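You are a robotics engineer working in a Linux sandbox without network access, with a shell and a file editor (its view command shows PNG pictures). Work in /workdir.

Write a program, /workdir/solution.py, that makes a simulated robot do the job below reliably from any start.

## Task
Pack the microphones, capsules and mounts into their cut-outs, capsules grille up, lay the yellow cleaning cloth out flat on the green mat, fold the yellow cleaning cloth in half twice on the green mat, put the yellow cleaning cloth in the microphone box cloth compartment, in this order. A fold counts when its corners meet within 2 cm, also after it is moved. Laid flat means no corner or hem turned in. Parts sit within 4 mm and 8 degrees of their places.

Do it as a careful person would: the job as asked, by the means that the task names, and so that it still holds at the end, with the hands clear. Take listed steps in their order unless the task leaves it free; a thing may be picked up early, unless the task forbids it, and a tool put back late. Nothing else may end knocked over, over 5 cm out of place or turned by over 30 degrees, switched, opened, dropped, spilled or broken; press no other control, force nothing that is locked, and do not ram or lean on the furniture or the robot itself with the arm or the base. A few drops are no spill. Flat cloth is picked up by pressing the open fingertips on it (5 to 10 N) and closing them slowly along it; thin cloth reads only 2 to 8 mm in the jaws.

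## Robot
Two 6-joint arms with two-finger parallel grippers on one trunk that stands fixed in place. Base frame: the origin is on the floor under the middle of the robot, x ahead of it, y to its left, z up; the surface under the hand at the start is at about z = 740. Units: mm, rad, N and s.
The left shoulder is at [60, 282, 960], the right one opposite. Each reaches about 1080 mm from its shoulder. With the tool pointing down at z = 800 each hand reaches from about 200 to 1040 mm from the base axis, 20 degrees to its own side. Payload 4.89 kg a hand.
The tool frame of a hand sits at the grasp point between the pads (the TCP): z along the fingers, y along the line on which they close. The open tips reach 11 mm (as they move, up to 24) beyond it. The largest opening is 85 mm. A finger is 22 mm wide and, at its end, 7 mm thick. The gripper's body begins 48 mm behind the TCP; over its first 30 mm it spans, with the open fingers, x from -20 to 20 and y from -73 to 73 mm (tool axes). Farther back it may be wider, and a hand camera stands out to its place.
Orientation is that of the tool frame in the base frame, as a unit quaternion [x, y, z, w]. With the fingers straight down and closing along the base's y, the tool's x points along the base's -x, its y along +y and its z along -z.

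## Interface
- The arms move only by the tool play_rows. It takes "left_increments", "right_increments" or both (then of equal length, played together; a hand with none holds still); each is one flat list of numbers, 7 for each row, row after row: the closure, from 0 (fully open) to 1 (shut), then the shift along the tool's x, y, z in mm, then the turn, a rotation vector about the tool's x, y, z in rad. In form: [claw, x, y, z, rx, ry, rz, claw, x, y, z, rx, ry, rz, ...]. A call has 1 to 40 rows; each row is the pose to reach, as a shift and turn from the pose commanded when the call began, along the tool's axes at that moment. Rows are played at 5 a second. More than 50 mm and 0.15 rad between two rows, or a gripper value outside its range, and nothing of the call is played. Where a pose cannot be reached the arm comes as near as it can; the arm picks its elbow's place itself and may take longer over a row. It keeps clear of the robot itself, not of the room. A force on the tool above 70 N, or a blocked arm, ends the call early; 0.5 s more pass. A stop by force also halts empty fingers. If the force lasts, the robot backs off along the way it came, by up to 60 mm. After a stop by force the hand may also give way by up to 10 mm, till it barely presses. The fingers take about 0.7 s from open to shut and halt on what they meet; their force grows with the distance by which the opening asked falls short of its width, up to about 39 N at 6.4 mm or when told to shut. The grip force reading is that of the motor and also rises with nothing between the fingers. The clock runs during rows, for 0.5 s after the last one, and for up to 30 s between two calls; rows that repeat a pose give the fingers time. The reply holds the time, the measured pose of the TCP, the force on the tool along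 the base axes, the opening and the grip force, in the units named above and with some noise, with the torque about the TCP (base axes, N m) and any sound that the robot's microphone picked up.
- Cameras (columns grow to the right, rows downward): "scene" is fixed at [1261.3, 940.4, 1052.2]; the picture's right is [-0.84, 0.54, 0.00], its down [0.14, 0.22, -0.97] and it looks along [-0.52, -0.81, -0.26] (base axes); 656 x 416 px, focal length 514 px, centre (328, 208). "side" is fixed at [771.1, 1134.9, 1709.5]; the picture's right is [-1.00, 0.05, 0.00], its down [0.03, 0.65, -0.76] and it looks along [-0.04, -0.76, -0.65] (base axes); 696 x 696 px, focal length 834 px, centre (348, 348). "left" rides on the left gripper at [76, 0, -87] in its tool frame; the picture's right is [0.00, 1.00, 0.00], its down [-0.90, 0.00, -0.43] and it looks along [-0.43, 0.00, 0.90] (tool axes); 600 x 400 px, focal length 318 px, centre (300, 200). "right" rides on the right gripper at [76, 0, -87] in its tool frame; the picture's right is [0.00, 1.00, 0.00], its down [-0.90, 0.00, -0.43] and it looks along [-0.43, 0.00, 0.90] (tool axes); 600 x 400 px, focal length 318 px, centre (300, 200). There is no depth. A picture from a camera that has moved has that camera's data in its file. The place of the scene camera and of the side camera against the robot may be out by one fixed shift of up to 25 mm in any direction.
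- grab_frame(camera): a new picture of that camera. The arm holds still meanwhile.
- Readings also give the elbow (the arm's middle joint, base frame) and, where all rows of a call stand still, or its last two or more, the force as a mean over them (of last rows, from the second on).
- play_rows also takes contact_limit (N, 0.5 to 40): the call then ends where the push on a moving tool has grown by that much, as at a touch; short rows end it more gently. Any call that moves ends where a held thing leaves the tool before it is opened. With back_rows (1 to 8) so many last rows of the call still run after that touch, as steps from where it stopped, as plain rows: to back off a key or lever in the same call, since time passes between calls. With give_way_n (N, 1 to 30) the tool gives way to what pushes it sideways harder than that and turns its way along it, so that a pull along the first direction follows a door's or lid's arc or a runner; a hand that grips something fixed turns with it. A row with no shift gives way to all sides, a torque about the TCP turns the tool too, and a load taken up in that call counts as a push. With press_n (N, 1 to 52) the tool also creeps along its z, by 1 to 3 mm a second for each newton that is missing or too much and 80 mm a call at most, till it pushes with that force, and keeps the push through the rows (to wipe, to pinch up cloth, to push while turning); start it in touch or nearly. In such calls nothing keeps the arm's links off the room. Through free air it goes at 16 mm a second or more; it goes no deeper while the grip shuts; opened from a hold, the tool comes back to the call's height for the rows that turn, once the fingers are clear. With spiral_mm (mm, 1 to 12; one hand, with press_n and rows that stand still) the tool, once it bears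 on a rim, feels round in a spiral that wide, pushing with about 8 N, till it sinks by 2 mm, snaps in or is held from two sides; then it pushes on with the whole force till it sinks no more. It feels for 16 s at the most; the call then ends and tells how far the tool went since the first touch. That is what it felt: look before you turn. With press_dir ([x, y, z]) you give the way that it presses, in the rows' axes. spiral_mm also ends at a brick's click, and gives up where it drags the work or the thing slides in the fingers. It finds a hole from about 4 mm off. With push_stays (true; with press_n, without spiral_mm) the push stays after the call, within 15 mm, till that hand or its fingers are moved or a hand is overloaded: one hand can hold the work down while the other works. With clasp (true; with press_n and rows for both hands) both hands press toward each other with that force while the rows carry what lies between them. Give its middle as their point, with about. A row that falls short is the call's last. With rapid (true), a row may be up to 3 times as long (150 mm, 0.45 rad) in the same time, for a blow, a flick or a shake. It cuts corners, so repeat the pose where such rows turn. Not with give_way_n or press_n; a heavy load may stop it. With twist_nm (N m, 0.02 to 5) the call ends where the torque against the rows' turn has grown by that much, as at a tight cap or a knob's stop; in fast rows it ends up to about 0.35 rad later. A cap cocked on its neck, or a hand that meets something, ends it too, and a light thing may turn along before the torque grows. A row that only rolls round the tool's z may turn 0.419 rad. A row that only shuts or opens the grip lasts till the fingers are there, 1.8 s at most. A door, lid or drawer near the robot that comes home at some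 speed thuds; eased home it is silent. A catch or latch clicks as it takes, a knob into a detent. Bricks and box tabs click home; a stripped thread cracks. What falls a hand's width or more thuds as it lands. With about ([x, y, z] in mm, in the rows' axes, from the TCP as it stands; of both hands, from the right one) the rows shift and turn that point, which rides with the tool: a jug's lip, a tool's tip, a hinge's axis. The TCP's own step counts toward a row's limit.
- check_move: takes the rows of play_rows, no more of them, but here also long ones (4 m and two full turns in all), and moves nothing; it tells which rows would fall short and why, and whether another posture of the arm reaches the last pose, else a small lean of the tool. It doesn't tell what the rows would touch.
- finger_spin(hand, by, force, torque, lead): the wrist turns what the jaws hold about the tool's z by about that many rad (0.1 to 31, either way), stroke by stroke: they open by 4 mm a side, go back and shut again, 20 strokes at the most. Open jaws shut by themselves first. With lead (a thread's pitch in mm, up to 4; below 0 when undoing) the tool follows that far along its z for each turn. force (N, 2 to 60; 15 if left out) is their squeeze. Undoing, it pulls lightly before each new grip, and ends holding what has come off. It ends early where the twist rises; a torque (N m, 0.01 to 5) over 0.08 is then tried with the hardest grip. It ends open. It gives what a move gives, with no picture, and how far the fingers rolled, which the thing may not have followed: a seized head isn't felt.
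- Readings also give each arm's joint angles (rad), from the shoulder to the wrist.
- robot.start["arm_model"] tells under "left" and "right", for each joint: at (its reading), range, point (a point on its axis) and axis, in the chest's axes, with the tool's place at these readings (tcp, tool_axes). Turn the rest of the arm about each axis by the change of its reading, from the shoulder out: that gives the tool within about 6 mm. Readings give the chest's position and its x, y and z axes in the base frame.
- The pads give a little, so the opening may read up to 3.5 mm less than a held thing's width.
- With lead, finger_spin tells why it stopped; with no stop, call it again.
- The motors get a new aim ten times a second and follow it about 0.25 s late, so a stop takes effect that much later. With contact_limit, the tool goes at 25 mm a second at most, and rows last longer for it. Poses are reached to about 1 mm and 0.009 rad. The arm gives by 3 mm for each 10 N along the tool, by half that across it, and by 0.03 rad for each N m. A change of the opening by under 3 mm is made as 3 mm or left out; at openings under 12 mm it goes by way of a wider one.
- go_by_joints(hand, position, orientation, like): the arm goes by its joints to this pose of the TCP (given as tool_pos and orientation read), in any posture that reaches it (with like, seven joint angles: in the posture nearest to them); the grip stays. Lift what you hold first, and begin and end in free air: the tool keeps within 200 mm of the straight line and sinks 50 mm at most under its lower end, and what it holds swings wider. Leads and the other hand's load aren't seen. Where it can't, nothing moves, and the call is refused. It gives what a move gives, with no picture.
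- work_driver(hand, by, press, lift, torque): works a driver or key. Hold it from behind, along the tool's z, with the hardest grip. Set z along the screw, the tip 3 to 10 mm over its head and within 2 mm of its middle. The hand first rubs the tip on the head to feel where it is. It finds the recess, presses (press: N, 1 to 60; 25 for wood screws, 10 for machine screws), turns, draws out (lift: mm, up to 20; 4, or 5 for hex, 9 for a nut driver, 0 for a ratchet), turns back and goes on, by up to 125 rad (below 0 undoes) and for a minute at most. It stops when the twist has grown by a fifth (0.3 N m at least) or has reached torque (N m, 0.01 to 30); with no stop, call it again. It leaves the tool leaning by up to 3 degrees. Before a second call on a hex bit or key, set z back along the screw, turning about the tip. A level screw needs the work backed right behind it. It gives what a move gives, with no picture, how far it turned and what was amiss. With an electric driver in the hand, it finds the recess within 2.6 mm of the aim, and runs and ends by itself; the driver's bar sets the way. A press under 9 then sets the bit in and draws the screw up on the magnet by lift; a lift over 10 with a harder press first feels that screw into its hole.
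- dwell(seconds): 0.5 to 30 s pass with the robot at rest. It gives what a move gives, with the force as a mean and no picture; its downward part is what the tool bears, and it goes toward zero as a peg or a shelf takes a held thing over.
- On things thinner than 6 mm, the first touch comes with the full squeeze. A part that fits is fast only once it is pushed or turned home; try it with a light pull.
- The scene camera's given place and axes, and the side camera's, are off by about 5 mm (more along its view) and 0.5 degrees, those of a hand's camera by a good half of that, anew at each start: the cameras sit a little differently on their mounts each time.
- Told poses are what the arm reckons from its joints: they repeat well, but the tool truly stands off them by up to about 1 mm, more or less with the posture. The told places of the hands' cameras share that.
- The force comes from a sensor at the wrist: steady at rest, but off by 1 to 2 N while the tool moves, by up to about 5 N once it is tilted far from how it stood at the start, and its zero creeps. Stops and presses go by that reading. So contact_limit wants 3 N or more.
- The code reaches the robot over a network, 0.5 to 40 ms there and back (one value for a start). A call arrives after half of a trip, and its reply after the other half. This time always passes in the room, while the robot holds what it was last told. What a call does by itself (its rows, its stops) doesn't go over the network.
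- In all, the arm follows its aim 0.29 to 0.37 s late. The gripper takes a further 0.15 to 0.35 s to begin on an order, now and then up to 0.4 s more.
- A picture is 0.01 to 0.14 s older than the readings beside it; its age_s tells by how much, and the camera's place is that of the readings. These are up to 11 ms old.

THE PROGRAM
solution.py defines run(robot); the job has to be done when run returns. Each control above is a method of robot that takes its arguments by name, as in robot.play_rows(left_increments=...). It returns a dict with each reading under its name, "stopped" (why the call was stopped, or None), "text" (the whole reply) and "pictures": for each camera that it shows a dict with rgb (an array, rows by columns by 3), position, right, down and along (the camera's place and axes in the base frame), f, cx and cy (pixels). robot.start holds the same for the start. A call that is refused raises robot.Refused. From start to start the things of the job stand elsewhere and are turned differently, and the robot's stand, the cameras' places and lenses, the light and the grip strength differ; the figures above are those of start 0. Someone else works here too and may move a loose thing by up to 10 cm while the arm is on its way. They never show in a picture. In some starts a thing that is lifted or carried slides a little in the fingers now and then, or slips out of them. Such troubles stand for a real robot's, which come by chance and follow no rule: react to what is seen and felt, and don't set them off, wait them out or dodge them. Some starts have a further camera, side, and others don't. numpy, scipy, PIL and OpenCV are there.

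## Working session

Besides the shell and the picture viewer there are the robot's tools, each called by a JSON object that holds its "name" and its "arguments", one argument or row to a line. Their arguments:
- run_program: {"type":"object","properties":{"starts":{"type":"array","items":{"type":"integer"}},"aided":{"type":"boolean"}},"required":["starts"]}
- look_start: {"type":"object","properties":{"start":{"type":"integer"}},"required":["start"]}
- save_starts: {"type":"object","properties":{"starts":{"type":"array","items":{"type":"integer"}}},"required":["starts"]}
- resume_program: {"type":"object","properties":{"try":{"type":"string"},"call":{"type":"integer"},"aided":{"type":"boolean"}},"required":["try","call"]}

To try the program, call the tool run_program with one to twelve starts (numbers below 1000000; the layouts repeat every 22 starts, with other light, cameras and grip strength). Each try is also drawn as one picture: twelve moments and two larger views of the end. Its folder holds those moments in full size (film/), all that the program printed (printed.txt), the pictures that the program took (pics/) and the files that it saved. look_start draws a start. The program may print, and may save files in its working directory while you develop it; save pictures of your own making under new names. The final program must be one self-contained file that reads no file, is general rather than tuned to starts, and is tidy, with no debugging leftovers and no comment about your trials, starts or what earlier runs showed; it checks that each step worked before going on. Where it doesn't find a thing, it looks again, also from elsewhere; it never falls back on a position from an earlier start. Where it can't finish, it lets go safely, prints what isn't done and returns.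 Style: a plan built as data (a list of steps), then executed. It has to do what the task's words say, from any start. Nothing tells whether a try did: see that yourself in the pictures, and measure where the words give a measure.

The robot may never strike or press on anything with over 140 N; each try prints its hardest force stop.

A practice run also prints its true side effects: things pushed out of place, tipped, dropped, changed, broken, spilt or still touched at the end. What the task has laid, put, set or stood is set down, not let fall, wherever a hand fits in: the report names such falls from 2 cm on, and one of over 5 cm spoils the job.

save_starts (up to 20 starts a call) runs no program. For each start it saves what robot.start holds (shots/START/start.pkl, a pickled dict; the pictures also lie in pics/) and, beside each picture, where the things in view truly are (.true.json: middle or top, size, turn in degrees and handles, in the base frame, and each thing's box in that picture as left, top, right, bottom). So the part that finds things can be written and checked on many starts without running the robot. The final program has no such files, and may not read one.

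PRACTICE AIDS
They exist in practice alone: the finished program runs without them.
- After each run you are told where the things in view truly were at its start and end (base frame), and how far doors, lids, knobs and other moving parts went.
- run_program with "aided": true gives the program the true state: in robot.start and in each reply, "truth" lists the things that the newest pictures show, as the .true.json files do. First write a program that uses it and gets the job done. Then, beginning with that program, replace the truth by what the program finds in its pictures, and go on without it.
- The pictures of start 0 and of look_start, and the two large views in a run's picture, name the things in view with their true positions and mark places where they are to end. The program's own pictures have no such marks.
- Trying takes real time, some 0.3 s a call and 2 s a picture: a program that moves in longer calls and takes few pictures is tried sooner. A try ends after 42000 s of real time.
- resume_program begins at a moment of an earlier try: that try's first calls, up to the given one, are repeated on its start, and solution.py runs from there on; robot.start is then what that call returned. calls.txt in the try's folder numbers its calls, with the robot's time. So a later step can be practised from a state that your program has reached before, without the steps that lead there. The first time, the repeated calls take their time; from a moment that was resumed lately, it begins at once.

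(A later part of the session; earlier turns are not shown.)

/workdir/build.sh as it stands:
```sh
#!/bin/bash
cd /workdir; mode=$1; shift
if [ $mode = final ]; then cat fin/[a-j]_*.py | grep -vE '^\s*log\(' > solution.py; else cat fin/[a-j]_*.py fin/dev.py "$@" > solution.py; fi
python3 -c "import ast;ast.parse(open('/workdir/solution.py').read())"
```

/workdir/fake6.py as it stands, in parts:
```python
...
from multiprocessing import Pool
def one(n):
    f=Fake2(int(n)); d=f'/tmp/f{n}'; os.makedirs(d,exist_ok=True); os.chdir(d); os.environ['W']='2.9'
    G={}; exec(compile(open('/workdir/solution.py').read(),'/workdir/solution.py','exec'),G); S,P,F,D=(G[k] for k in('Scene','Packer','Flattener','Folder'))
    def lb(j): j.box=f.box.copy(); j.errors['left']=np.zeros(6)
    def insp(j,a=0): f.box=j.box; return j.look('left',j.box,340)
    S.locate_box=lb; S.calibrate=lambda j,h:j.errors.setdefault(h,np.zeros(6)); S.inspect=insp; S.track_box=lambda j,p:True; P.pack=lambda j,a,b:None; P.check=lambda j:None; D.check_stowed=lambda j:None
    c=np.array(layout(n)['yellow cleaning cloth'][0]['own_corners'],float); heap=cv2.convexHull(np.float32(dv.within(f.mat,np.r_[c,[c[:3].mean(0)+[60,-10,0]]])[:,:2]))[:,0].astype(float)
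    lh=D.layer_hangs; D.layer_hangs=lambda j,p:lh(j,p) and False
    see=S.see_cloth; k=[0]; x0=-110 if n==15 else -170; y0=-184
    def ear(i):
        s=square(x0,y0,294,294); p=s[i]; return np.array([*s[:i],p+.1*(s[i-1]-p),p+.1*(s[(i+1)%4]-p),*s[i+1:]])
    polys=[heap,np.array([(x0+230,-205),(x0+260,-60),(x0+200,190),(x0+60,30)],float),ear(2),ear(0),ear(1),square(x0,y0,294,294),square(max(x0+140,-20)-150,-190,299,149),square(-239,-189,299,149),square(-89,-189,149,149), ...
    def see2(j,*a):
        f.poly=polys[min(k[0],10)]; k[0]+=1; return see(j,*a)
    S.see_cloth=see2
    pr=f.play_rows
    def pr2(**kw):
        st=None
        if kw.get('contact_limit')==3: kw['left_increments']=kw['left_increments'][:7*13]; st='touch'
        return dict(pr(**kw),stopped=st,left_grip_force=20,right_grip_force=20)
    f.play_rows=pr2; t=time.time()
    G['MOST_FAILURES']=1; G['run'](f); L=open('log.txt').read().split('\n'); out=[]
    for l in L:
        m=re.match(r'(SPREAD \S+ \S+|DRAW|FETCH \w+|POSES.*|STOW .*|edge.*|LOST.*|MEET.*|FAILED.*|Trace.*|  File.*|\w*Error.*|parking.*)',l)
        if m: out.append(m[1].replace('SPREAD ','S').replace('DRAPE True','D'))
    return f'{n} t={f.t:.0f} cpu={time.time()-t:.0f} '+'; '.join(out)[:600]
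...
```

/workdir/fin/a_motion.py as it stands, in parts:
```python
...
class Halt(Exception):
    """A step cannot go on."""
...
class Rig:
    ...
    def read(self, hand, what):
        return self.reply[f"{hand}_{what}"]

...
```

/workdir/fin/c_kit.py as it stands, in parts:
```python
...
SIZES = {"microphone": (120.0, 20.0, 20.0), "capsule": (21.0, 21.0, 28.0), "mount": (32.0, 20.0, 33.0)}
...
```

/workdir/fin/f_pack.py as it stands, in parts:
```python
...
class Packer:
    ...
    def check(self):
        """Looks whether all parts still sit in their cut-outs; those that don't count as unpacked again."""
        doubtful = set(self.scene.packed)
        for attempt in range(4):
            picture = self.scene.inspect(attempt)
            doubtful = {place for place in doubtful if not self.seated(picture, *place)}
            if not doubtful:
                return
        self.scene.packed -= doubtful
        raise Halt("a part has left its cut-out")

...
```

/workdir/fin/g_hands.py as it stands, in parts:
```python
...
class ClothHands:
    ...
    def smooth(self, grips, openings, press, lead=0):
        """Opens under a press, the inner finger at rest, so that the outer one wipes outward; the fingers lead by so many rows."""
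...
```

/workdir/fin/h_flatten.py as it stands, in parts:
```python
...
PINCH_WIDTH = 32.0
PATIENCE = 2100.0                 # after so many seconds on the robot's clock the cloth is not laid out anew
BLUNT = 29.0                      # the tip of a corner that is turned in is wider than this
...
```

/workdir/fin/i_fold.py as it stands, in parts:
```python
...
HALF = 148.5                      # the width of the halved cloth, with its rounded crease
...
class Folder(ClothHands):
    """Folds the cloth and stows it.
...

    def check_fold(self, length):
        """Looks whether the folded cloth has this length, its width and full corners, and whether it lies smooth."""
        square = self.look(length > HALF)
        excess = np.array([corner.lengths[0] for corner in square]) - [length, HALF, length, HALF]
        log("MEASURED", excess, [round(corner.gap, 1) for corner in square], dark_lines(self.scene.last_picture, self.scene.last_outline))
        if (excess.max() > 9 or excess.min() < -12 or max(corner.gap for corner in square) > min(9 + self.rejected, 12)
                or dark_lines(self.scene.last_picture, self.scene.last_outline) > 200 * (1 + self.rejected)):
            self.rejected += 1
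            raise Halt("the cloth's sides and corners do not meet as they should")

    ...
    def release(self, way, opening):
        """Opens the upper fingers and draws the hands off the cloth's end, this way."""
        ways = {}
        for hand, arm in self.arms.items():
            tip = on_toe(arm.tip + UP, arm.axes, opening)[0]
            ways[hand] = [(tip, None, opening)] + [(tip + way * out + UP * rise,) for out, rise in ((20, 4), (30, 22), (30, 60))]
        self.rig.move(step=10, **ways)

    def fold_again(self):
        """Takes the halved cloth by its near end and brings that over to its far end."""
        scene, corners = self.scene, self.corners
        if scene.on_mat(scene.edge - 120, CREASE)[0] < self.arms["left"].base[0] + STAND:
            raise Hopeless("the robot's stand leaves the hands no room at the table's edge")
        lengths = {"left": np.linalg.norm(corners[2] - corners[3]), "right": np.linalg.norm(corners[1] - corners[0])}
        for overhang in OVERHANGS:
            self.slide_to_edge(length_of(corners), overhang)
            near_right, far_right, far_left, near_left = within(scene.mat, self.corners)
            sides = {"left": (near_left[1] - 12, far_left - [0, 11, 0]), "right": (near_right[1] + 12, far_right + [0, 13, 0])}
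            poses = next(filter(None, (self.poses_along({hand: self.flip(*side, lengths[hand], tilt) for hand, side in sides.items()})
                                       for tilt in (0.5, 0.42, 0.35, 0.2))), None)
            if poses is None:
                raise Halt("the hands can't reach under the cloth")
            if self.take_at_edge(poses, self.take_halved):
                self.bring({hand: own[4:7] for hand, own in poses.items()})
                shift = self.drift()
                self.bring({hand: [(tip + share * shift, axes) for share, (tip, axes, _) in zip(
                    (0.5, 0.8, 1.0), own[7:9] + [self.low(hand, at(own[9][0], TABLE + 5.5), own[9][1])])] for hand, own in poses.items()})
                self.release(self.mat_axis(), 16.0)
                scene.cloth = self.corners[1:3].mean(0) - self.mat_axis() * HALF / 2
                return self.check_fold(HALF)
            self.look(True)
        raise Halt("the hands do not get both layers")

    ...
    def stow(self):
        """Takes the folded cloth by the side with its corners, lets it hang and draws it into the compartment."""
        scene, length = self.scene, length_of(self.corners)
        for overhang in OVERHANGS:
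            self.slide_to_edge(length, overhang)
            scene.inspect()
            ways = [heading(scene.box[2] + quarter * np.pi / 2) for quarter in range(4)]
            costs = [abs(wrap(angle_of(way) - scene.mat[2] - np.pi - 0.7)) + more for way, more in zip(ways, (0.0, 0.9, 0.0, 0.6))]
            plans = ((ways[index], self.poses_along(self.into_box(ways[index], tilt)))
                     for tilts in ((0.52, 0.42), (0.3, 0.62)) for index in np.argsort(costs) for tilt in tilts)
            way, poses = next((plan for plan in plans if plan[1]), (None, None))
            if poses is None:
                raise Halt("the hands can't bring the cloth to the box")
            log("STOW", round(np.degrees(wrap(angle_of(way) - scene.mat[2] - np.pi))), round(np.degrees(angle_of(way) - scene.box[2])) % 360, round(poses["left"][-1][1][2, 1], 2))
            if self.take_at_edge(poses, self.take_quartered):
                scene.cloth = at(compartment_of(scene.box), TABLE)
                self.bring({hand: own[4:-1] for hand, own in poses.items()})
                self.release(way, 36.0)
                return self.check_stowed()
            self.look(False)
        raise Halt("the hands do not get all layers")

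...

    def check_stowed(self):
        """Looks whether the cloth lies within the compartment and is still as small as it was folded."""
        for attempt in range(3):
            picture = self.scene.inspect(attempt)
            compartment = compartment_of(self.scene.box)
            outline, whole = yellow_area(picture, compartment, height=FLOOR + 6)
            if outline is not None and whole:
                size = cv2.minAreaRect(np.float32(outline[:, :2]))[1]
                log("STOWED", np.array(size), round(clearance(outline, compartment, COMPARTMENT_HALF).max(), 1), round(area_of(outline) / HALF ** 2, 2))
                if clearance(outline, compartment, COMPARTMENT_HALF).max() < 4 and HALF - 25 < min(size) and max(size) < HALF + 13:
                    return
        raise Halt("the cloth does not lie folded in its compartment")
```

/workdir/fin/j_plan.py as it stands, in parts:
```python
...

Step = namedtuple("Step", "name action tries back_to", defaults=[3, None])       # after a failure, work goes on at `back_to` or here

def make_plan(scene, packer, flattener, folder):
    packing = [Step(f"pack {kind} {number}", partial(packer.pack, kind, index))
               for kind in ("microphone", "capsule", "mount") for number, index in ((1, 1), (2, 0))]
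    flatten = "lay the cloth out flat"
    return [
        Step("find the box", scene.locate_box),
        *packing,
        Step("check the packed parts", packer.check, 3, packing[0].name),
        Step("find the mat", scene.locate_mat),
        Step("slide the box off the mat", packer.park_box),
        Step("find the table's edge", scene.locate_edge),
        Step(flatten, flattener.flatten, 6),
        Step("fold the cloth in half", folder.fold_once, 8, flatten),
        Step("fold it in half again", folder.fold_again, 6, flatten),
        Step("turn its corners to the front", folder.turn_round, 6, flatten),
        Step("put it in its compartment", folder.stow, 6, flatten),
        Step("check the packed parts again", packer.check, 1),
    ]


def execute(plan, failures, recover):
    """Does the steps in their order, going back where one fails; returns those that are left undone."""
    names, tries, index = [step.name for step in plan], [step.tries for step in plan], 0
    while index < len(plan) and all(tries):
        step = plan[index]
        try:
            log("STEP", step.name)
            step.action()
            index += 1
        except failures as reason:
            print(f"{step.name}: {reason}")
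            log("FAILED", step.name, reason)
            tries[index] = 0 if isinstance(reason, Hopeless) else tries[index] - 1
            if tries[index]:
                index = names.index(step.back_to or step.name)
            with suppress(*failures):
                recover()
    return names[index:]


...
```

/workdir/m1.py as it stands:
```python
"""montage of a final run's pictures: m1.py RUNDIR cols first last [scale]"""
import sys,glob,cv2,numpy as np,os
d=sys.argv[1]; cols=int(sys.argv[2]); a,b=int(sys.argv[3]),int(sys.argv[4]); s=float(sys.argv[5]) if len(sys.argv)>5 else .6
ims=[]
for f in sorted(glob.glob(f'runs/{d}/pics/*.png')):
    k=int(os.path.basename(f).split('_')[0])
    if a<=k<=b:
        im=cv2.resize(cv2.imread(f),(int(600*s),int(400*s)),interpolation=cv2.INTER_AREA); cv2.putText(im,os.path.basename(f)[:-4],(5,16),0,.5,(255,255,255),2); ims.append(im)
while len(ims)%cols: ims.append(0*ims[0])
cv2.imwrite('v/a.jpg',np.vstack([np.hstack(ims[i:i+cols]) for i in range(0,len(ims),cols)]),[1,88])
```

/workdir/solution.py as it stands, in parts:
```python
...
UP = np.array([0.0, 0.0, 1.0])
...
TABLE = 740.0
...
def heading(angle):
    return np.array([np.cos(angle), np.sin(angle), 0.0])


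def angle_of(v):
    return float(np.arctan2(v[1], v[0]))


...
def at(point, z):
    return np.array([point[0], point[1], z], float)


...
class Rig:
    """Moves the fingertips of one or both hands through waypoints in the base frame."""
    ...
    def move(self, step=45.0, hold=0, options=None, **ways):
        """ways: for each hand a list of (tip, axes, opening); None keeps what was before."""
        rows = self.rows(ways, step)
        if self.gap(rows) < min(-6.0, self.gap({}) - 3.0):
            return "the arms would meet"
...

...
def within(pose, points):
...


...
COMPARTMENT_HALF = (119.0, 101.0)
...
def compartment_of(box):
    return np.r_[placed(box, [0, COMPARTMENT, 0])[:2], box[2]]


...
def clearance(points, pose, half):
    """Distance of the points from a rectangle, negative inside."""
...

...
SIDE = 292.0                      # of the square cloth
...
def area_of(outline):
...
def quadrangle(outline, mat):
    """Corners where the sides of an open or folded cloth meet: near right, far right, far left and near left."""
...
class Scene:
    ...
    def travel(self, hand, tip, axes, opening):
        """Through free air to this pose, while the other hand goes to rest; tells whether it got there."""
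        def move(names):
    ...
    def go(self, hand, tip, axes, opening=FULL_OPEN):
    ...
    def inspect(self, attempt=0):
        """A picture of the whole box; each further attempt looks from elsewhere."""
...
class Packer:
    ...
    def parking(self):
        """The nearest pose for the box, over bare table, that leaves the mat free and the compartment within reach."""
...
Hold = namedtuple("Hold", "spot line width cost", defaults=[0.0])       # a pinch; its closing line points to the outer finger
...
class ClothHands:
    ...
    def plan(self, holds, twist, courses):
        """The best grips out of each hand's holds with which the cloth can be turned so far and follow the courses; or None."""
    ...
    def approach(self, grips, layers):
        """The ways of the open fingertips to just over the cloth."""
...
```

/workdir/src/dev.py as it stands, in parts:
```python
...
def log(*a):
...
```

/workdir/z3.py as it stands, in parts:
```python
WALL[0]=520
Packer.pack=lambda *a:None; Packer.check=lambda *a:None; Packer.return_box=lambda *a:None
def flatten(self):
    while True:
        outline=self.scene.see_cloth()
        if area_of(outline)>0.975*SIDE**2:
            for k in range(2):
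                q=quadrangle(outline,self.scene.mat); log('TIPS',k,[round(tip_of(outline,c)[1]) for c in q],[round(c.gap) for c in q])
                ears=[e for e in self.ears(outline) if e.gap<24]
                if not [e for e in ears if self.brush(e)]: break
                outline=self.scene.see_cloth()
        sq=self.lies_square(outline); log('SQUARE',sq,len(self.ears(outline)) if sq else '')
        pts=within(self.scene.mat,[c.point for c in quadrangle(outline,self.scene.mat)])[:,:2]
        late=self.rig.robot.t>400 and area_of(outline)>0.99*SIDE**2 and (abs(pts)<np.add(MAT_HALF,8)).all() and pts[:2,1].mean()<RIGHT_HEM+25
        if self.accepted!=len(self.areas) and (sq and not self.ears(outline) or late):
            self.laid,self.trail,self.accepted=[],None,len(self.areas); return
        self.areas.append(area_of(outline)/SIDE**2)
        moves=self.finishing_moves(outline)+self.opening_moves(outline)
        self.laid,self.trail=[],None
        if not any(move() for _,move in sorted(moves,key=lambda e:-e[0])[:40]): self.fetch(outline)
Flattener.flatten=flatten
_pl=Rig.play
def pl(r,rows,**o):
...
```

View /workdir/v/a.jpg

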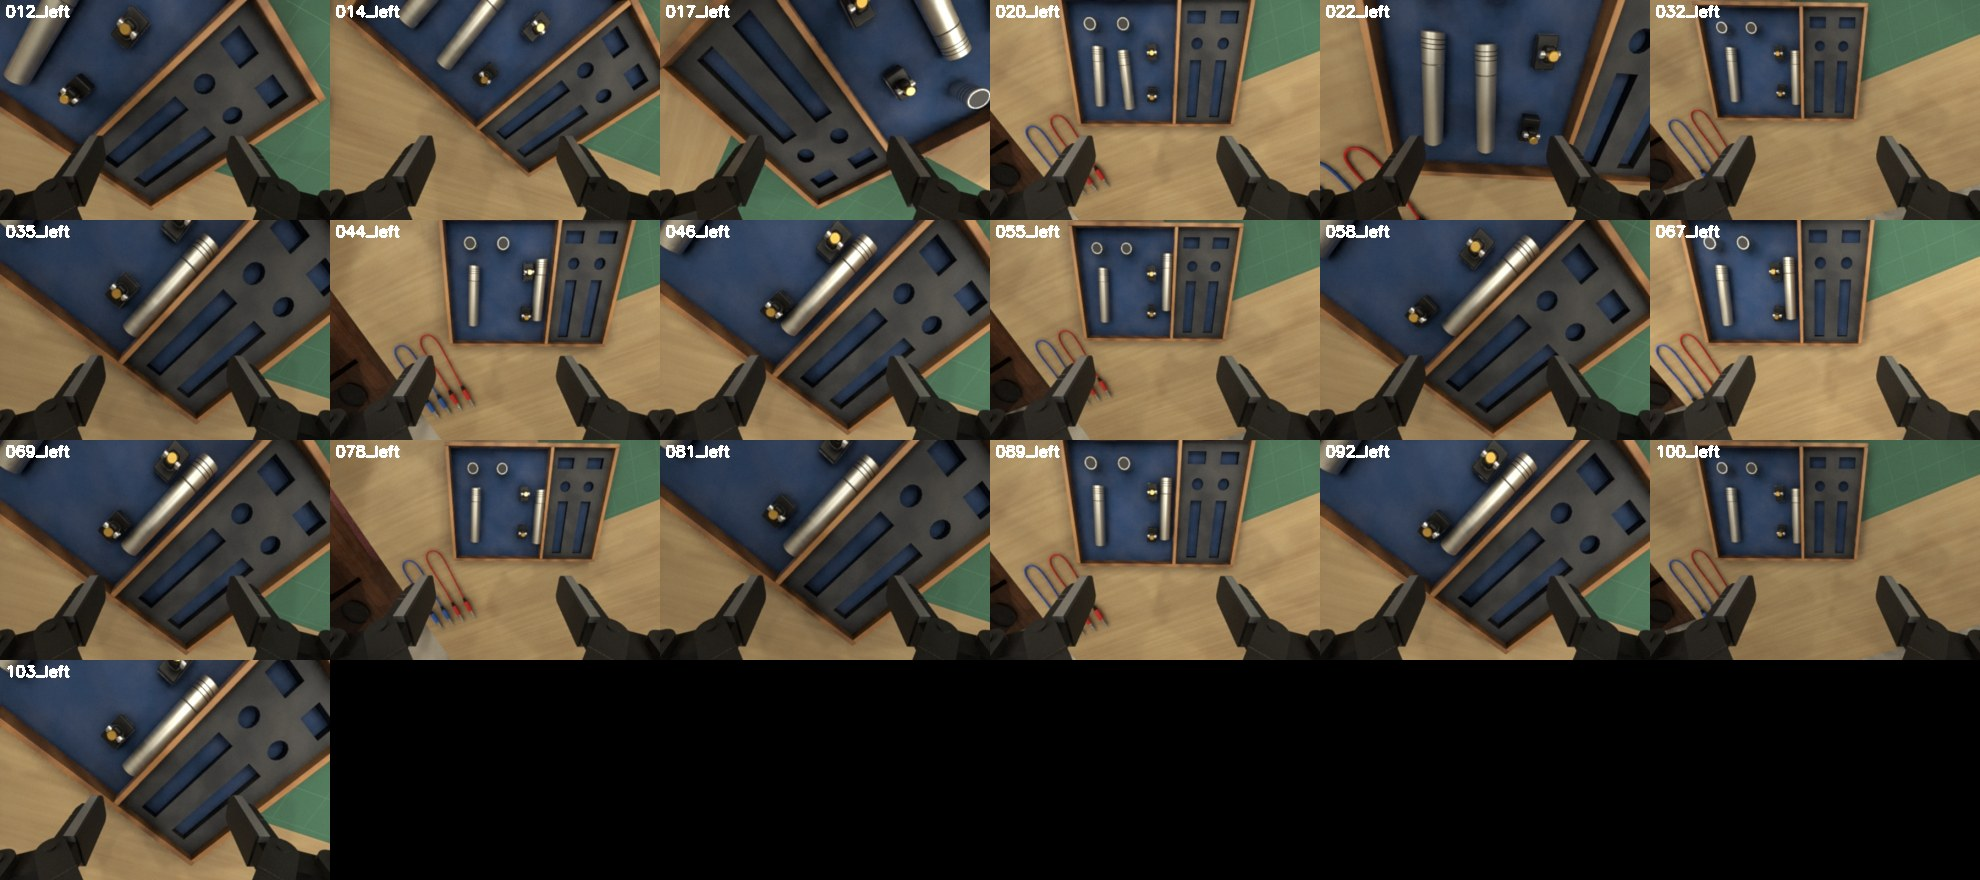

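```bash
cd /workdir; python3 m1.py 051_start5519 6 160 262 .55; sed -n 18,32p runs/051_start5519/calls.txt | tr '\n' '|'
```

```text
18 31.5 s grab_frame|19 34.8 s play_rows|20 37.1 s play_rows|21 38.5 s play_rows|22 40.7 s play_rows|23 42.1 s play_rows|24 43.0 s play_rows|25 45.6 s play_rows|26 45.6 s grab_frame|27 49.8 s play_rows|28 49.8 s grab_frame|29 53.7 s play_rows|30 58.2 s play_rows|31 61.1 s play_rows|32 62.0 s play_rows|
```

View /workdir/v/a.jpg

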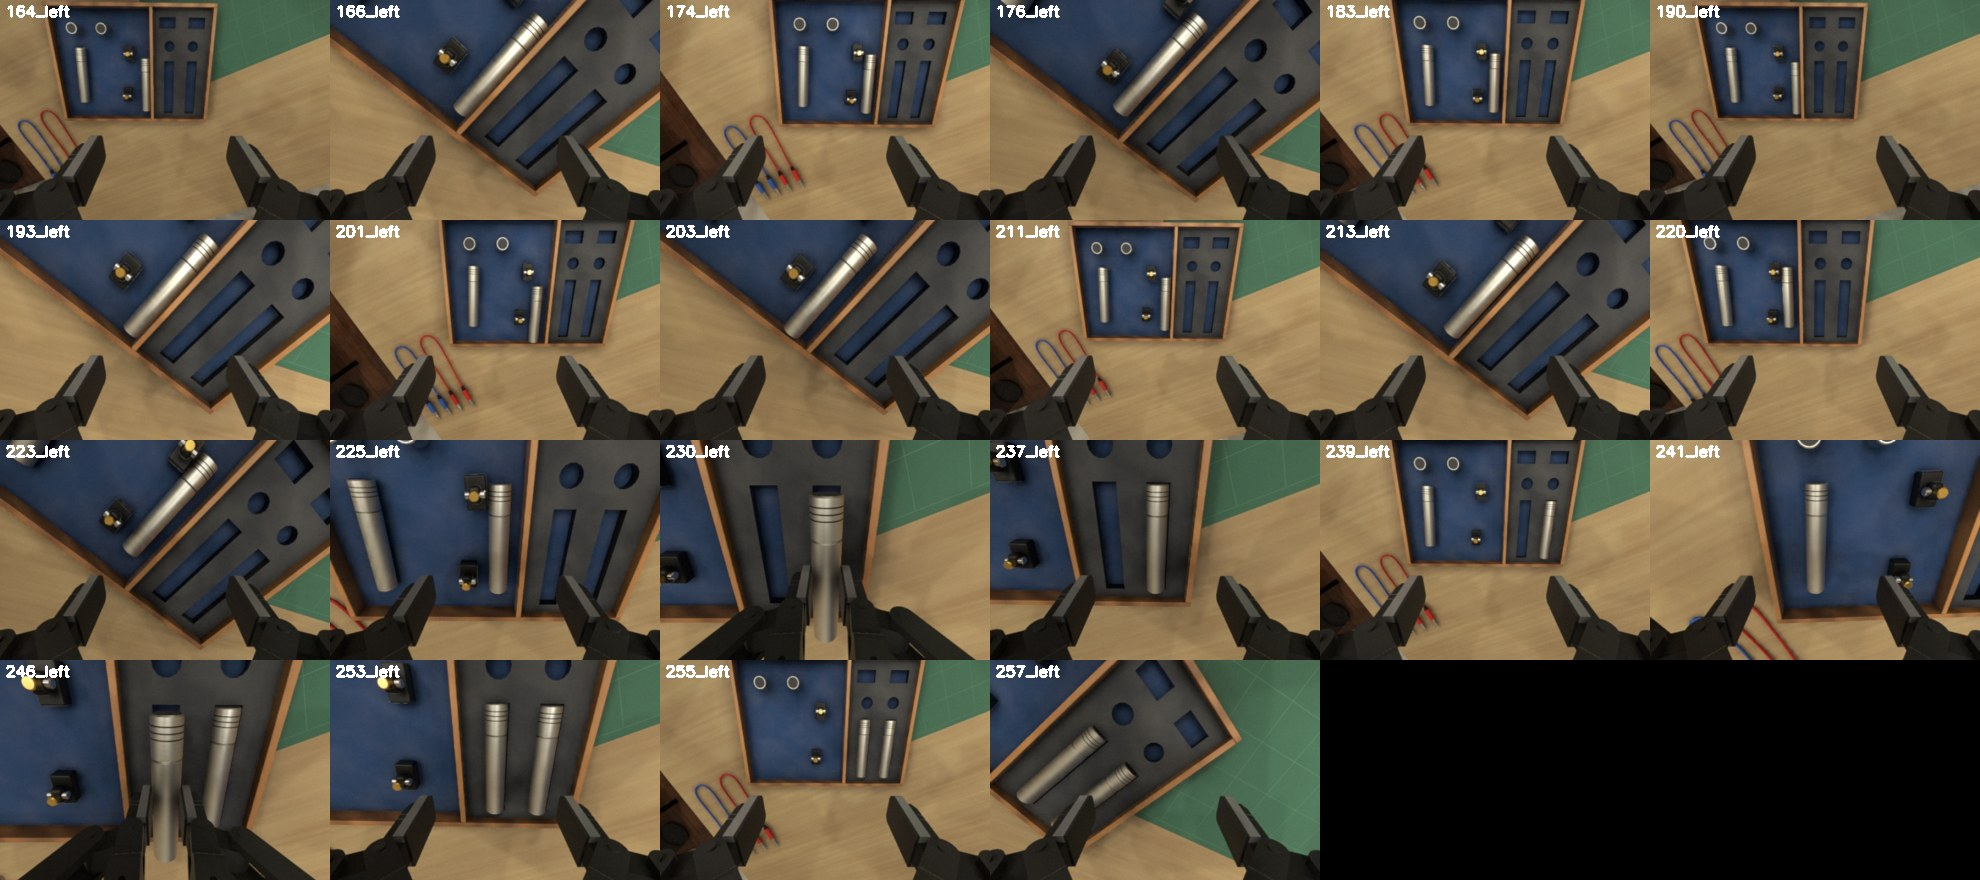

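```bash
cd /workdir; cp -r fin old/fin_C; python3 - <<'E'
def sub(p,a,b):
    s=open(p).read(); assert s.count(a)==1,(p,a); open(p,'w').write(s.replace(a,b))
sub('fin/h_flatten.py',"PATIENCE = 2100.0 ","PATIENCE = 4000.0 ")
sub('fin/i_fold.py',"> 200 * (1 + self.rejected)):","> 200 + 30 * self.rejected):")
sub('fin/i_fold.py','''    def check_fold(self, length):
        """Looks whether the folded cloth has this length, its width and full corners, and whether it lies smooth."""''',
'''    def check_fold(self, length, most_skew=np.inf):
        """Looks whether the folded cloth has this length, its width and full corners, and whether it lies smooth.

        The skew is the difference in length of its right and left sides; a skew crease sets the corners apart by twice as much.
        """''')
sub('fin/i_fold.py',"        if (excess.max() > 9 or excess.min() < -12 or max(corner.gap for corner in square) > min(9 + self.rejected, 12)\n",
"        if (excess.max() > 9 or excess.min() < -12 or abs(excess[0] - excess[2]) > most_skew\n                or max(corner.gap for corner in square) > min(9 + self.rejected, 12)\n")
sub('fin/i_fold.py',"                return self.check_fold(HALF)\n","                return self.check_fold(HALF, 7.0)\n")
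sub('fin/f_pack.py','''        """Looks whether all parts still sit in their cut-outs; those that don't count as unpacked again."""
        doubtful = set(self.scene.packed)
''','''        """Looks whether all parts still sit in their cut-outs; those that don't count as unpacked again."""
        doubtful = set(self.scene.packed)
        if len(doubtful) < 2 * len(SIZES):
            raise Halt("a part is still loose")
''')
sub('fin/j_plan.py','''    packing = [Step(f"pack {kind} {number}", partial(packer.pack, kind, index))
               for kind in ("microphone", "capsule", "mount") for number, index in ((1, 1), (2, 0))]
    flatten = "lay the cloth out flat"
    return [
        Step("find the box", scene.locate_box),
        *packing,
        Step("check the packed parts", packer.check, 3, packing[0].name),
''','''    """A part that can't be packed waits till the others, which may hem it in, are out of its way."""
    parts = {f"pack {kind} {number}": partial(packer.pack, kind, index)
             for kind in ("microphone", "capsule", "mount") for number, index in ((1, 1), (2, 0))}
    first, *following = [*parts, "check the packed parts"]
    flatten = "lay the cloth out flat"
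    return [
        Step("find the box", scene.locate_box),
        *[Step(name, action, 3, after) for (name, action), after in zip(parts.items(), following)],
        Step(following[-1], packer.check, 4, first),
''')
s=open('fin/j_plan.py').read().replace('"name action tries back_to", defaults=[3, None])       # after a failure, work goes on at `back_to` or here','"name action tries go_to", defaults=[3, None])         # after a failure, work goes on at `go_to` or here').replace('step.back_to','step.go_to').replace("going back where one fails","taking a detour where one fails")
open('fin/j_plan.py','w').write(s)
E
grep -n "^SIZES" fin/*.py; sed -n 33,68p fin/dev.py; sed -n 1,60p fin/e_scene.py; grep -n -A8 "def room_at_box\|def level_at" fin/*.py; grep -h "STEP fold the cloth in half$" -A1 runs/050*/log.txt | grep -o "t=[0-9.]*" | tr '\n' ' '; for d in runs/050*; do tail -1 $d/calls.txt | cut -d' ' -f2; done | tr '\n' ' '
```

```text
fin/c_kit.py:14:SIZES = {"microphone": (120.0, 20.0, 20.0), "capsule": (21.0, 21.0, 28.0), "mount": (32.0, 20.0, 33.0)}
        return [x for x in (s.truth or []) if x["name"] == name]
WALL = [1e9]
def truth(scene):
    T=scene.rig.robot.thing('yellow cleaning cloth')
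    return (within(scene.mat,np.array(T[0]['own_corners'],float)),T[0]['lies_open'],T[0]['top_z']-740) if T else (np.zeros((4,3)),0,0)
def stage(scene,name,outline=None):
    c,o,z=truth(scene)
    d=dict(name=name,pic=scene.rig.robot.n,t=scene.rig.robot.t,true=c.round().tolist(),open=o,top=z,spread=float(np.linalg.norm(c[:,None,:2]-c[:,:2],axis=2).max().round()),spread3=float(np.linalg.norm(c[:,None]-c,axis=2).max().round()))
    if outline is not None:
        q=quadrangle(outline,scene.mat); d.update(area=round(area_of(outline)/292**2,3),quad=[within(scene.mat,k.point)[:2].round().tolist() for k in q],gaps=[round(k.gap,1) for k in q])
    log('STAGE',d)
_see=Scene.see_cloth
def see(scene,height=540.,*a):
    if height>500 and scene.rig.robot.t>WALL[0]: raise KeyboardInterrupt
    o=_see(scene,height,*a); stage(scene,{540:'look',360:'fold1',300:'fold2'}[int(height)],o); return o
Scene.see_cloth=see
_cs=Folder.check_stowed
def cs(f):
    try: _cs(f)
    finally: stage(f.scene,'stowed')
Folder.check_stowed=cs
def peek(f,name,cam='scene'):
    f.rig.picture(cam); c,o,z=truth(f.scene); log('PEEK',name,f.rig.robot.n,c.round().tolist(),'sp',np.linalg.norm(c[:,None]-c,axis=2).max().round(),[within(f.scene.mat,a.tip).round().tolist() for a in f.arms.values()],[f.rig.read(h,'opening') for h in HANDS])
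_fo=Folder.follow
def fo(f,ways,step):
    if step==23.: peek(f,'gripped','left')
    r=_fo(f,ways,step)
    if step==23.: peek(f,'laid','left')
    return r
Folder.follow=fo
_run=run
def main(robot): _run(robot)
def run(robot):
    try: main(DevRobot(robot))
    except KeyboardInterrupt: print('out of time')
    except Exception as e: log(traceback.format_exc()); print('EXC',repr(e)[:100])


# ---------------------------------------------------------------- looking

HOVER = 78.0                      # the open fingertips over the table, for a close look into the box


def must(stopped):
    if stopped:
        raise Halt(stopped)


class Scene:
    """Takes the hands' cameras round, and keeps where the box, the mat and the cloth were last seen."""

    def __init__(self, robot):
        self.rig = Rig(robot)
        self.arms = self.rig.arms
        self.errors = {}
        self.packed = set()
        self.box = self.mat = self.edge = self.cloth = self.last_picture = self.last_outline = None

    def on_mat(self, x, y, z=0.0):
        return placed(self.mat, [x, y, z])

    def rest_pose(self, hand):
        base = self.arms[hand].base
        return at(base + [340.0, -0.1 * base[1], 0.0], TABLE + 300), tool_down(0.0), FULL_OPEN

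    def make_room(self):
        """Moves the hands apart, the way that leaves the most room between the arms."""
        shifts = [{hand: [(arm.tip + sign * 70 * heading(angle) + 30 * UP, arm.axes, arm.opening)]
                   for sign, (hand, arm) in zip((1, -1), self.arms.items())} for angle in np.arange(12) * np.pi / 6]
        for shift in sorted(shifts, key=self.rig.gap, reverse=True)[:3]:
            if not self.rig.move(**shift):
                return

    def travel(self, hand, tip, axes, opening):
        """Through free air to this pose, while the other hand goes to rest; tells whether it got there."""
        def move(names):
            ways = {}
            for name in names:
                arm, goal = self.arms[name], (tip, axes, opening) if name == hand else self.rest_pose(name)
                if name == hand or np.linalg.norm(goal[0] - arm.tip) > 10:
                    ways[name] = [(at(arm.tip, max(min(goal[0][2], TABLE + 110), arm.tip[2])),), goal]
            return ways and self.rig.move(hold=2, **ways)

        for least in (50, 150):
            if self.rig.gap({}) < least:
                self.make_room()
            for order in ([HANDS], [[other_than(hand)], [hand]], [[hand], [other_than(hand)]]):
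                if not any(map(move, order)):
                    self.arms[hand].sync(self.rig.reply)
                    return True
        return False

    def go(self, hand, tip, axes, opening=FULL_OPEN):
        if not self.travel(hand, tip, axes, opening):
            raise Halt(f"the {hand} hand is held up on its way")

fin/c_kit.py:61:def level_at(box, point):
fin/c_kit.py-62-    """Height over the table of what a part stands on at this point."""
fin/c_kit.py-63-    x, y, _ = within(box, point)
fin/c_kit.py-64-    if abs(x) > BOX_HALF[0] or abs(y) > BOX_HALF[1]:
fin/c_kit.py-65-        return 0.0
fin/c_kit.py-66-    sunk = any(np.hypot(x - cut[0], y - cut[1]) < 6 for cuts in CUT_OUTS.values() for cut in cuts)
fin/c_kit.py-67-    return FLOOR if sunk or y > DIVIDER else FOAM
fin/c_kit.py-68-
fin/c_kit.py-69-
--
fin/c_kit.py:234:def room_at_box(box, balls):
fin/c_kit.py-235-    """The least gap between these balls (x, y, z, radius) and the box's walls or its packed half."""
fin/c_kit.py-236-    points, foam = balls[:, :3], np.r_[placed(box, [0, -103, 0])[:2], box[2]]
fin/c_kit.py-237-    solids = [(abs(clearance(points, box, np.add(INNER_HALF, 3))) - 3, RIM), (clearance(points, foam, (119, 65)), FLOOR + SIZES["mount"][2])]
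fin/c_kit.py-238-    return min((np.hypot(np.maximum(aside, 0), np.maximum(points[:, 2] - TABLE - top, 0)) - balls[:, 3]).min() for aside, top in solids)
t=171.8 t=323.3 t=476.1 t=173.1 t=298.9 t=463.7 t=301.4 t=419.7 t=313.3 t=261.7 t=430.7 t=158.4 324.9 496.4 625.1 338.7 455.8 606.9 567.3 546.5 466.2 407.5 596.2 318.9 
```

```bash
cd /workdir; python3 - <<'E'
def sub(p,a,b):
    s=open(p).read(); assert s.count(a)==1,(p,a); open(p,'w').write(s.replace(a,b))
sub('fin/i_fold.py','''                self.release(way, 36.0)
                return self.check_stowed()
''','''                self.release(way, 36.0)
                self.smooth_corners(self.check_stowed(), poses["left"][-2][0])
                return self.check_stowed()
''')
sub('fin/i_fold.py','''    def check_stowed(self):
        """Looks whether the cloth lies within the compartment and is still as small as it was folded."""
''','''    def smooth_corners(self, outline, near):
        """Wipes the stowed cloth's corners, near this point, outward and down; the fingers may have lifted them in letting go."""
        scene = self.scene
        corner = min(quadrangle(outline, scene.box), key=lambda corner: np.linalg.norm(corner.point - near))
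        lines = angle_of(corner.out) + np.array([0.0, 0.3, -0.3])
        holds = [Hold(at(corner.point - 64 * heading(line), TABLE), line, 14.0, abs(line - lines[0])) for line in lines]
        grips = self.plan({"left": holds}, 0.0, {"left": [holds[0].spot + UP * 70]})
        lack = max(20 + clearance(corner.point, compartment_of(scene.box), COMPARTMENT_HALF), 0)
        log("WIPE", within(scene.box, corner.point), round(lack), grips and (round(grips["left"].hold.cost, 1), round(57 * np.hypot(*grips["left"].axes[2, :2]))))
        if grips and lack < 12 and scene.travel("left", grips["left"].tip + UP * 80, grips["left"].axes, 14.0):
            if not self.rig.move(**self.approach(grips, 4)):
                self.smooth(grips, np.pad(np.linspace(14, 72 - 1.4 * lack, 11), (5, 2), "edge").tolist(), 4, 2)

    def check_stowed(self):
        """The cloth's outline, if it lies within the compartment and is still as small as it was folded."""
''')
sub('fin/i_fold.py','''max(size) < HALF + 13:
                    return
''','''max(size) < HALF + 13:
                    return outline
''')
z=open('z3.py').read()
z=z[:z.index('_pl=Rig.play')].replace('WALL[0]=520','WALL[0]=385').replace("late=self.rig.robot.t>400 and area_of(outline)>0.99*SIDE**2","late=area_of(outline)>np.interp(self.rig.robot.t,(200,300,350),(1.05,1.0,0.975))*SIDE**2")
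z+='''Folder.follow=_fo
_cf=Folder.check_fold
def cf(f,*a):
    try: _cf(f,*a)
    except Halt: log('BADFOLD'); f.rejected=0
Folder.check_fold=cf
_pl=Rig.play
def pl(r,rows,**o):
    if r.robot.t>615: raise KeyboardInterrupt
    return _pl(r,rows,**o)
Rig.play=pl
_whole=run
def run(robot):
    _whole(robot)
    raise SystemError("practice piece only: packing was left out")
'''
open('z4.py','w').write(z)
s=open('fake6.py').read()
s=s.replace("D.check_stowed=lambda j:None","D.check_stowed=lambda j:stowed(j,G)").replace("def one(n):",'''def stowed(j,G):
    b=j.scene.box; j.scene.inspect(); q=np.array(G['rectangle']((0,G['COMPARTMENT']+6),(74,74),13,3,(0,0),'red'))[:,:3]
    return G['placed'](b,q)
def one(n):''').replace("|parking.*)","|parking.*|WIPE.*|MEET.*)").replace("[:600]","[-170:]")
open('fake6.py','w').write(s)
E
./build.sh dev; OMP_NUM_THREADS=1 python3 fake6.py 0 2 7 20 16 21; ./build.sh dev z4.py; tail -48 solution.py
```

```text
0 t=318 cpu=35 6; S1 0; POSES [0.22, 0.15]; POSES [0.3, 0.5]; POSES [0.12]; POSES [0.22, 0.15]; POSES [0.22, 0.15]; POSES [0.18, 0.31]; STOW -4 180 0.5; WIPE [-74. 143.   0.] 0 (0.0, 0)
2 t=355 cpu=29 ; S1 90; S-1 0; POSES [0.22, 0.15]; POSES [0.14, 0.5]; POSES [0.13]; POSES [0.19, 0.2]; POSES [0.19, 0.2]; POSES [0.2, 0.52]; STOW 93 0 0.5; WIPE [74. -5.  0.] 0 (0.0, 0)
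7 t=322 cpu=32 -1 -36; S1 0; POSES [0.22, 0.15]; POSES [0.3, 0.5]; POSES [0.12]; POSES [0.22, 0.15]; POSES [0.22, 0.15]; POSES [0.18, 0.31]; STOW -9 0 0.5; WIPE [74. -5.  0.] 0 (0.0, 0)
20 t=321 cpu=33 ; S1 0; POSES [0.22, 0.16]; POSES [0.52, 0.6]; POSES [0.12]; POSES [0.22, 0.16]; POSES [0.22, 0.15]; POSES [0.19, 0.25]; STOW 91 180 0.5; WIPE [-74. 143.   0.] 0 (0.0, 0)
16 t=324 cpu=33 6; S1 0; POSES [0.22, 0.15]; POSES [0.3, 0.5]; POSES [0.12]; POSES [0.22, 0.15]; POSES [0.22, 0.15]; POSES [0.18, 0.34]; STOW 92 180 0.5; WIPE [-74. 143.   0.] 0 (0.0, 0)
21 t=325 cpu=22 -1 -36; S1 0; POSES [0.22, 0.15]; POSES [0.3, 0.5]; POSES [0.12]; POSES [0.22, 0.15]; POSES [0.22, 0.15]; POSES [0.18, 0.34]; STOW 92 0 0.5; WIPE [74. -5.  0.] 0 (0.0, 0)
All steps are done.
All steps are done.
All steps are done.
All steps are done.
All steps are done.
All steps are done.
def fo(f,ways,step):
    if step==23.: peek(f,'gripped','left')
    r=_fo(f,ways,step)
    if step==23.: peek(f,'laid','left')
    return r
Folder.follow=fo
_run=run
def main(robot): _run(robot)
def run(robot):
    try: main(DevRobot(robot))
    except KeyboardInterrupt: print('out of time')
    except Exception as e: log(traceback.format_exc()); print('EXC',repr(e)[:100])
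WALL[0]=385
Packer.pack=lambda *a:None; Packer.check=lambda *a:None; Packer.return_box=lambda *a:None
def flatten(self):
    while True:
        outline=self.scene.see_cloth()
        if area_of(outline)>0.975*SIDE**2:
            for k in range(2):
                q=quadrangle(outline,self.scene.mat); log('TIPS',k,[round(tip_of(outline,c)[1]) for c in q],[round(c.gap) for c in q])
                ears=[e for e in self.ears(outline) if e.gap<24]
                if not [e for e in ears if self.brush(e)]: break
                outline=self.scene.see_cloth()
        sq=self.lies_square(outline); log('SQUARE',sq,len(self.ears(outline)) if sq else '')
        pts=within(self.scene.mat,[c.point for c in quadrangle(outline,self.scene.mat)])[:,:2]
        late=area_of(outline)>np.interp(self.rig.robot.t,(200,300,350),(1.05,1.0,0.975))*SIDE**2 and (abs(pts)<np.add(MAT_HALF,8)).all() and pts[:2,1].mean()<RIGHT_HEM+25
        if self.accepted!=len(self.areas) and (sq and not self.ears(outline) or late):
            self.laid,self.trail,self.accepted=[],None,len(self.areas); return
        self.areas.append(area_of(outline)/SIDE**2)
        moves=self.finishing_moves(outline)+self.opening_moves(outline)
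        self.laid,self.trail=[],None
        if not any(move() for _,move in sorted(moves,key=lambda e:-e[0])[:40]): self.fetch(outline)
Flattener.flatten=flatten
Folder.follow=_fo
_cf=Folder.check_fold
def cf(f,*a):
    try: _cf(f,*a)
    except Halt: log('BADFOLD'); f.rejected=0
Folder.check_fold=cf
_pl=Rig.play
def pl(r,rows,**o):
    if r.robot.t>615: raise KeyboardInterrupt
    return _pl(r,rows,**o)
Rig.play=pl
_whole=run
def run(robot):
    _whole(robot)
    raise SystemError("practice piece only: packing was left out")
```

```bash
cd /workdir; sed -i 's/    try: _cs(f)$/    try: return _cs(f)/' fin/dev.py; grep -n "_cs(f)" fin/dev.py; ./build.sh dev z4.py; cat > fake9.py <<'E'
exec(open('fake6.py').read().replace("G['run'](f)","G['_whole'](f)").replace("D.check_stowed=lambda j:stowed(j,G)","G['_cs']=lambda j:stowed(j,G)"))
E
OMP_NUM_THREADS=1 python3 fake9.py 21 11; grep -E "STAGE.*stowed|WIPE|MEASURED|BADFOLD|Error" /tmp/f21/log.txt | cut -c1-150
```

```text
51:    try: return _cs(f)
21 t=309 cpu=22 1 -36; S1 88; POSES [0.22, 0.15]; POSES [0.3, 0.5]; POSES [0.12]; POSES [0.22, 0.15]; POSES [0.22, 0.15]; POSES [0.18, 0.34]; STOW 92 0 0.5; WIPE [74. -5.  0.] 0 (0.0, 0)
11 t=321 cpu=21 36; S1 88; POSES [0.22, 0.15]; POSES [0.14, 0.5]; POSES [0.13]; POSES [0.19, 0.2]; POSES [0.19, 0.2]; POSES [0.2, 0.52]; STOW 92 180 0.5; WIPE [-74. 143.   0.] 0 (0.0, 0)
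All steps are done.
All steps are done.
MEASURED [ 0.9 -0.   0.3 -0. ] [0.8, 1.0, 1.6, 0.9] 0
MEASURED [-0.7 -1.  -0.7 -1.3] [1.4, 0.9, 0.9, 1.3] 0
MEASURED [-0.7 -1.1 -0.7 -1.1] [0.9, 1.1, 1.1, 0.9] 0
STAGE {'name': 'stowed', 'pic': 27, 't': 294.1, 'true': [[19.0, 234.0, 1.0], [-31.0, 297.0, 1.0], [-84.0, 429.0, 1.0], [-81.0, 243.0, 1.0]], 'open': 0
WIPE [74. -5.  0.] 0 (0.0, 0)
STAGE {'name': 'stowed', 'pic': 28, 't': 306.0, 'true': [[19.0, 234.0, 1.0], [-31.0, 297.0, 1.0], [-84.0, 429.0, 1.0], [-81.0, 243.0, 1.0]], 'open': 0
```

```bash
cd /workdir; cat build.sh; ls fin; head -c 600 solution.py; tail -n 40 solution.py
```

```text
#!/bin/bash
cd /workdir; mode=$1; shift
if [ $mode = final ]; then cat fin/[a-j]_*.py | grep -vE '^\s*log\(' > solution.py; else cat fin/[a-j]_*.py fin/dev.py "$@" > solution.py; fi
python3 -c "import ast;ast.parse(open('/workdir/solution.py').read())"
a_motion.py
b_vision.py
c_kit.py
d_cloth.py
dev.py
e_scene.py
f_pack.py
g_hands.py
h_flatten.py
i_fold.py
j_plan.py
"""Packs a microphone kit, then lays out, folds and stows its cleaning cloth, guided by the hands' cameras."""
import itertools
from collections import namedtuple
from contextlib import suppress
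from functools import partial

import cv2
import numpy as np
from scipy import ndimage, optimize
from scipy.spatial.transform import Rotation

HANDS = ("left", "right")
UP = np.array([0.0, 0.0, 1.0])
TIP = 24.0            # the shut fingertips end this far beyond the TCP
FULL_OPEN = 85.0
TABLE = 740.0
CAMERA = np.array([76.0, 0.0, -87.0 - TIP])       # from the fingertips, in the tool's axes


class Hadef run(robot):
    try: main(DevRobot(robot))
    except KeyboardInterrupt: print('out of time')
    except Exception as e: log(traceback.format_exc()); print('EXC',repr(e)[:100])
WALL[0]=385
Packer.pack=lambda *a:None; Packer.check=lambda *a:None; Packer.return_box=lambda *a:None
def flatten(self):
    while True:
        outline=self.scene.see_cloth()
        if area_of(outline)>0.975*SIDE**2:
            for k in range(2):
                q=quadrangle(outline,self.scene.mat); log('TIPS',k,[round(tip_of(outline,c)[1]) for c in q],[round(c.gap) for c in q])
                ears=[e for e in self.ears(outline) if e.gap<24]
                if not [e for e in ears if self.brush(e)]: break
                outline=self.scene.see_cloth()
        sq=self.lies_square(outline); log('SQUARE',sq,len(self.ears(outline)) if sq else '')
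        pts=within(self.scene.mat,[c.point for c in quadrangle(outline,self.scene.mat)])[:,:2]
        late=area_of(outline)>np.interp(self.rig.robot.t,(200,300,350),(1.05,1.0,0.975))*SIDE**2 and (abs(pts)<np.add(MAT_HALF,8)).all() and pts[:2,1].mean()<RIGHT_HEM+25
        if self.accepted!=len(self.areas) and (sq and not self.ears(outline) or late):
            self.laid,self.trail,self.accepted=[],None,len(self.areas); return
        self.areas.append(area_of(outline)/SIDE**2)
        moves=self.finishing_moves(outline)+self.opening_moves(outline)
        self.laid,self.trail=[],None
        if not any(move() for _,move in sorted(moves,key=lambda e:-e[0])[:40]): self.fetch(outline)
Flattener.flatten=flatten
Folder.follow=_fo
_cf=Folder.check_fold
def cf(f,*a):
    try: _cf(f,*a)
    except Halt: log('BADFOLD'); f.rejected=0
Folder.check_fold=cf
_pl=Rig.play
def pl(r,rows,**o):
    if r.robot.t>615: raise KeyboardInterrupt
    return _pl(r,rows,**o)
Rig.play=pl
_whole=run
def run(robot):
    _whole(robot)
    raise SystemError("practice piece only: packing was left out")
```

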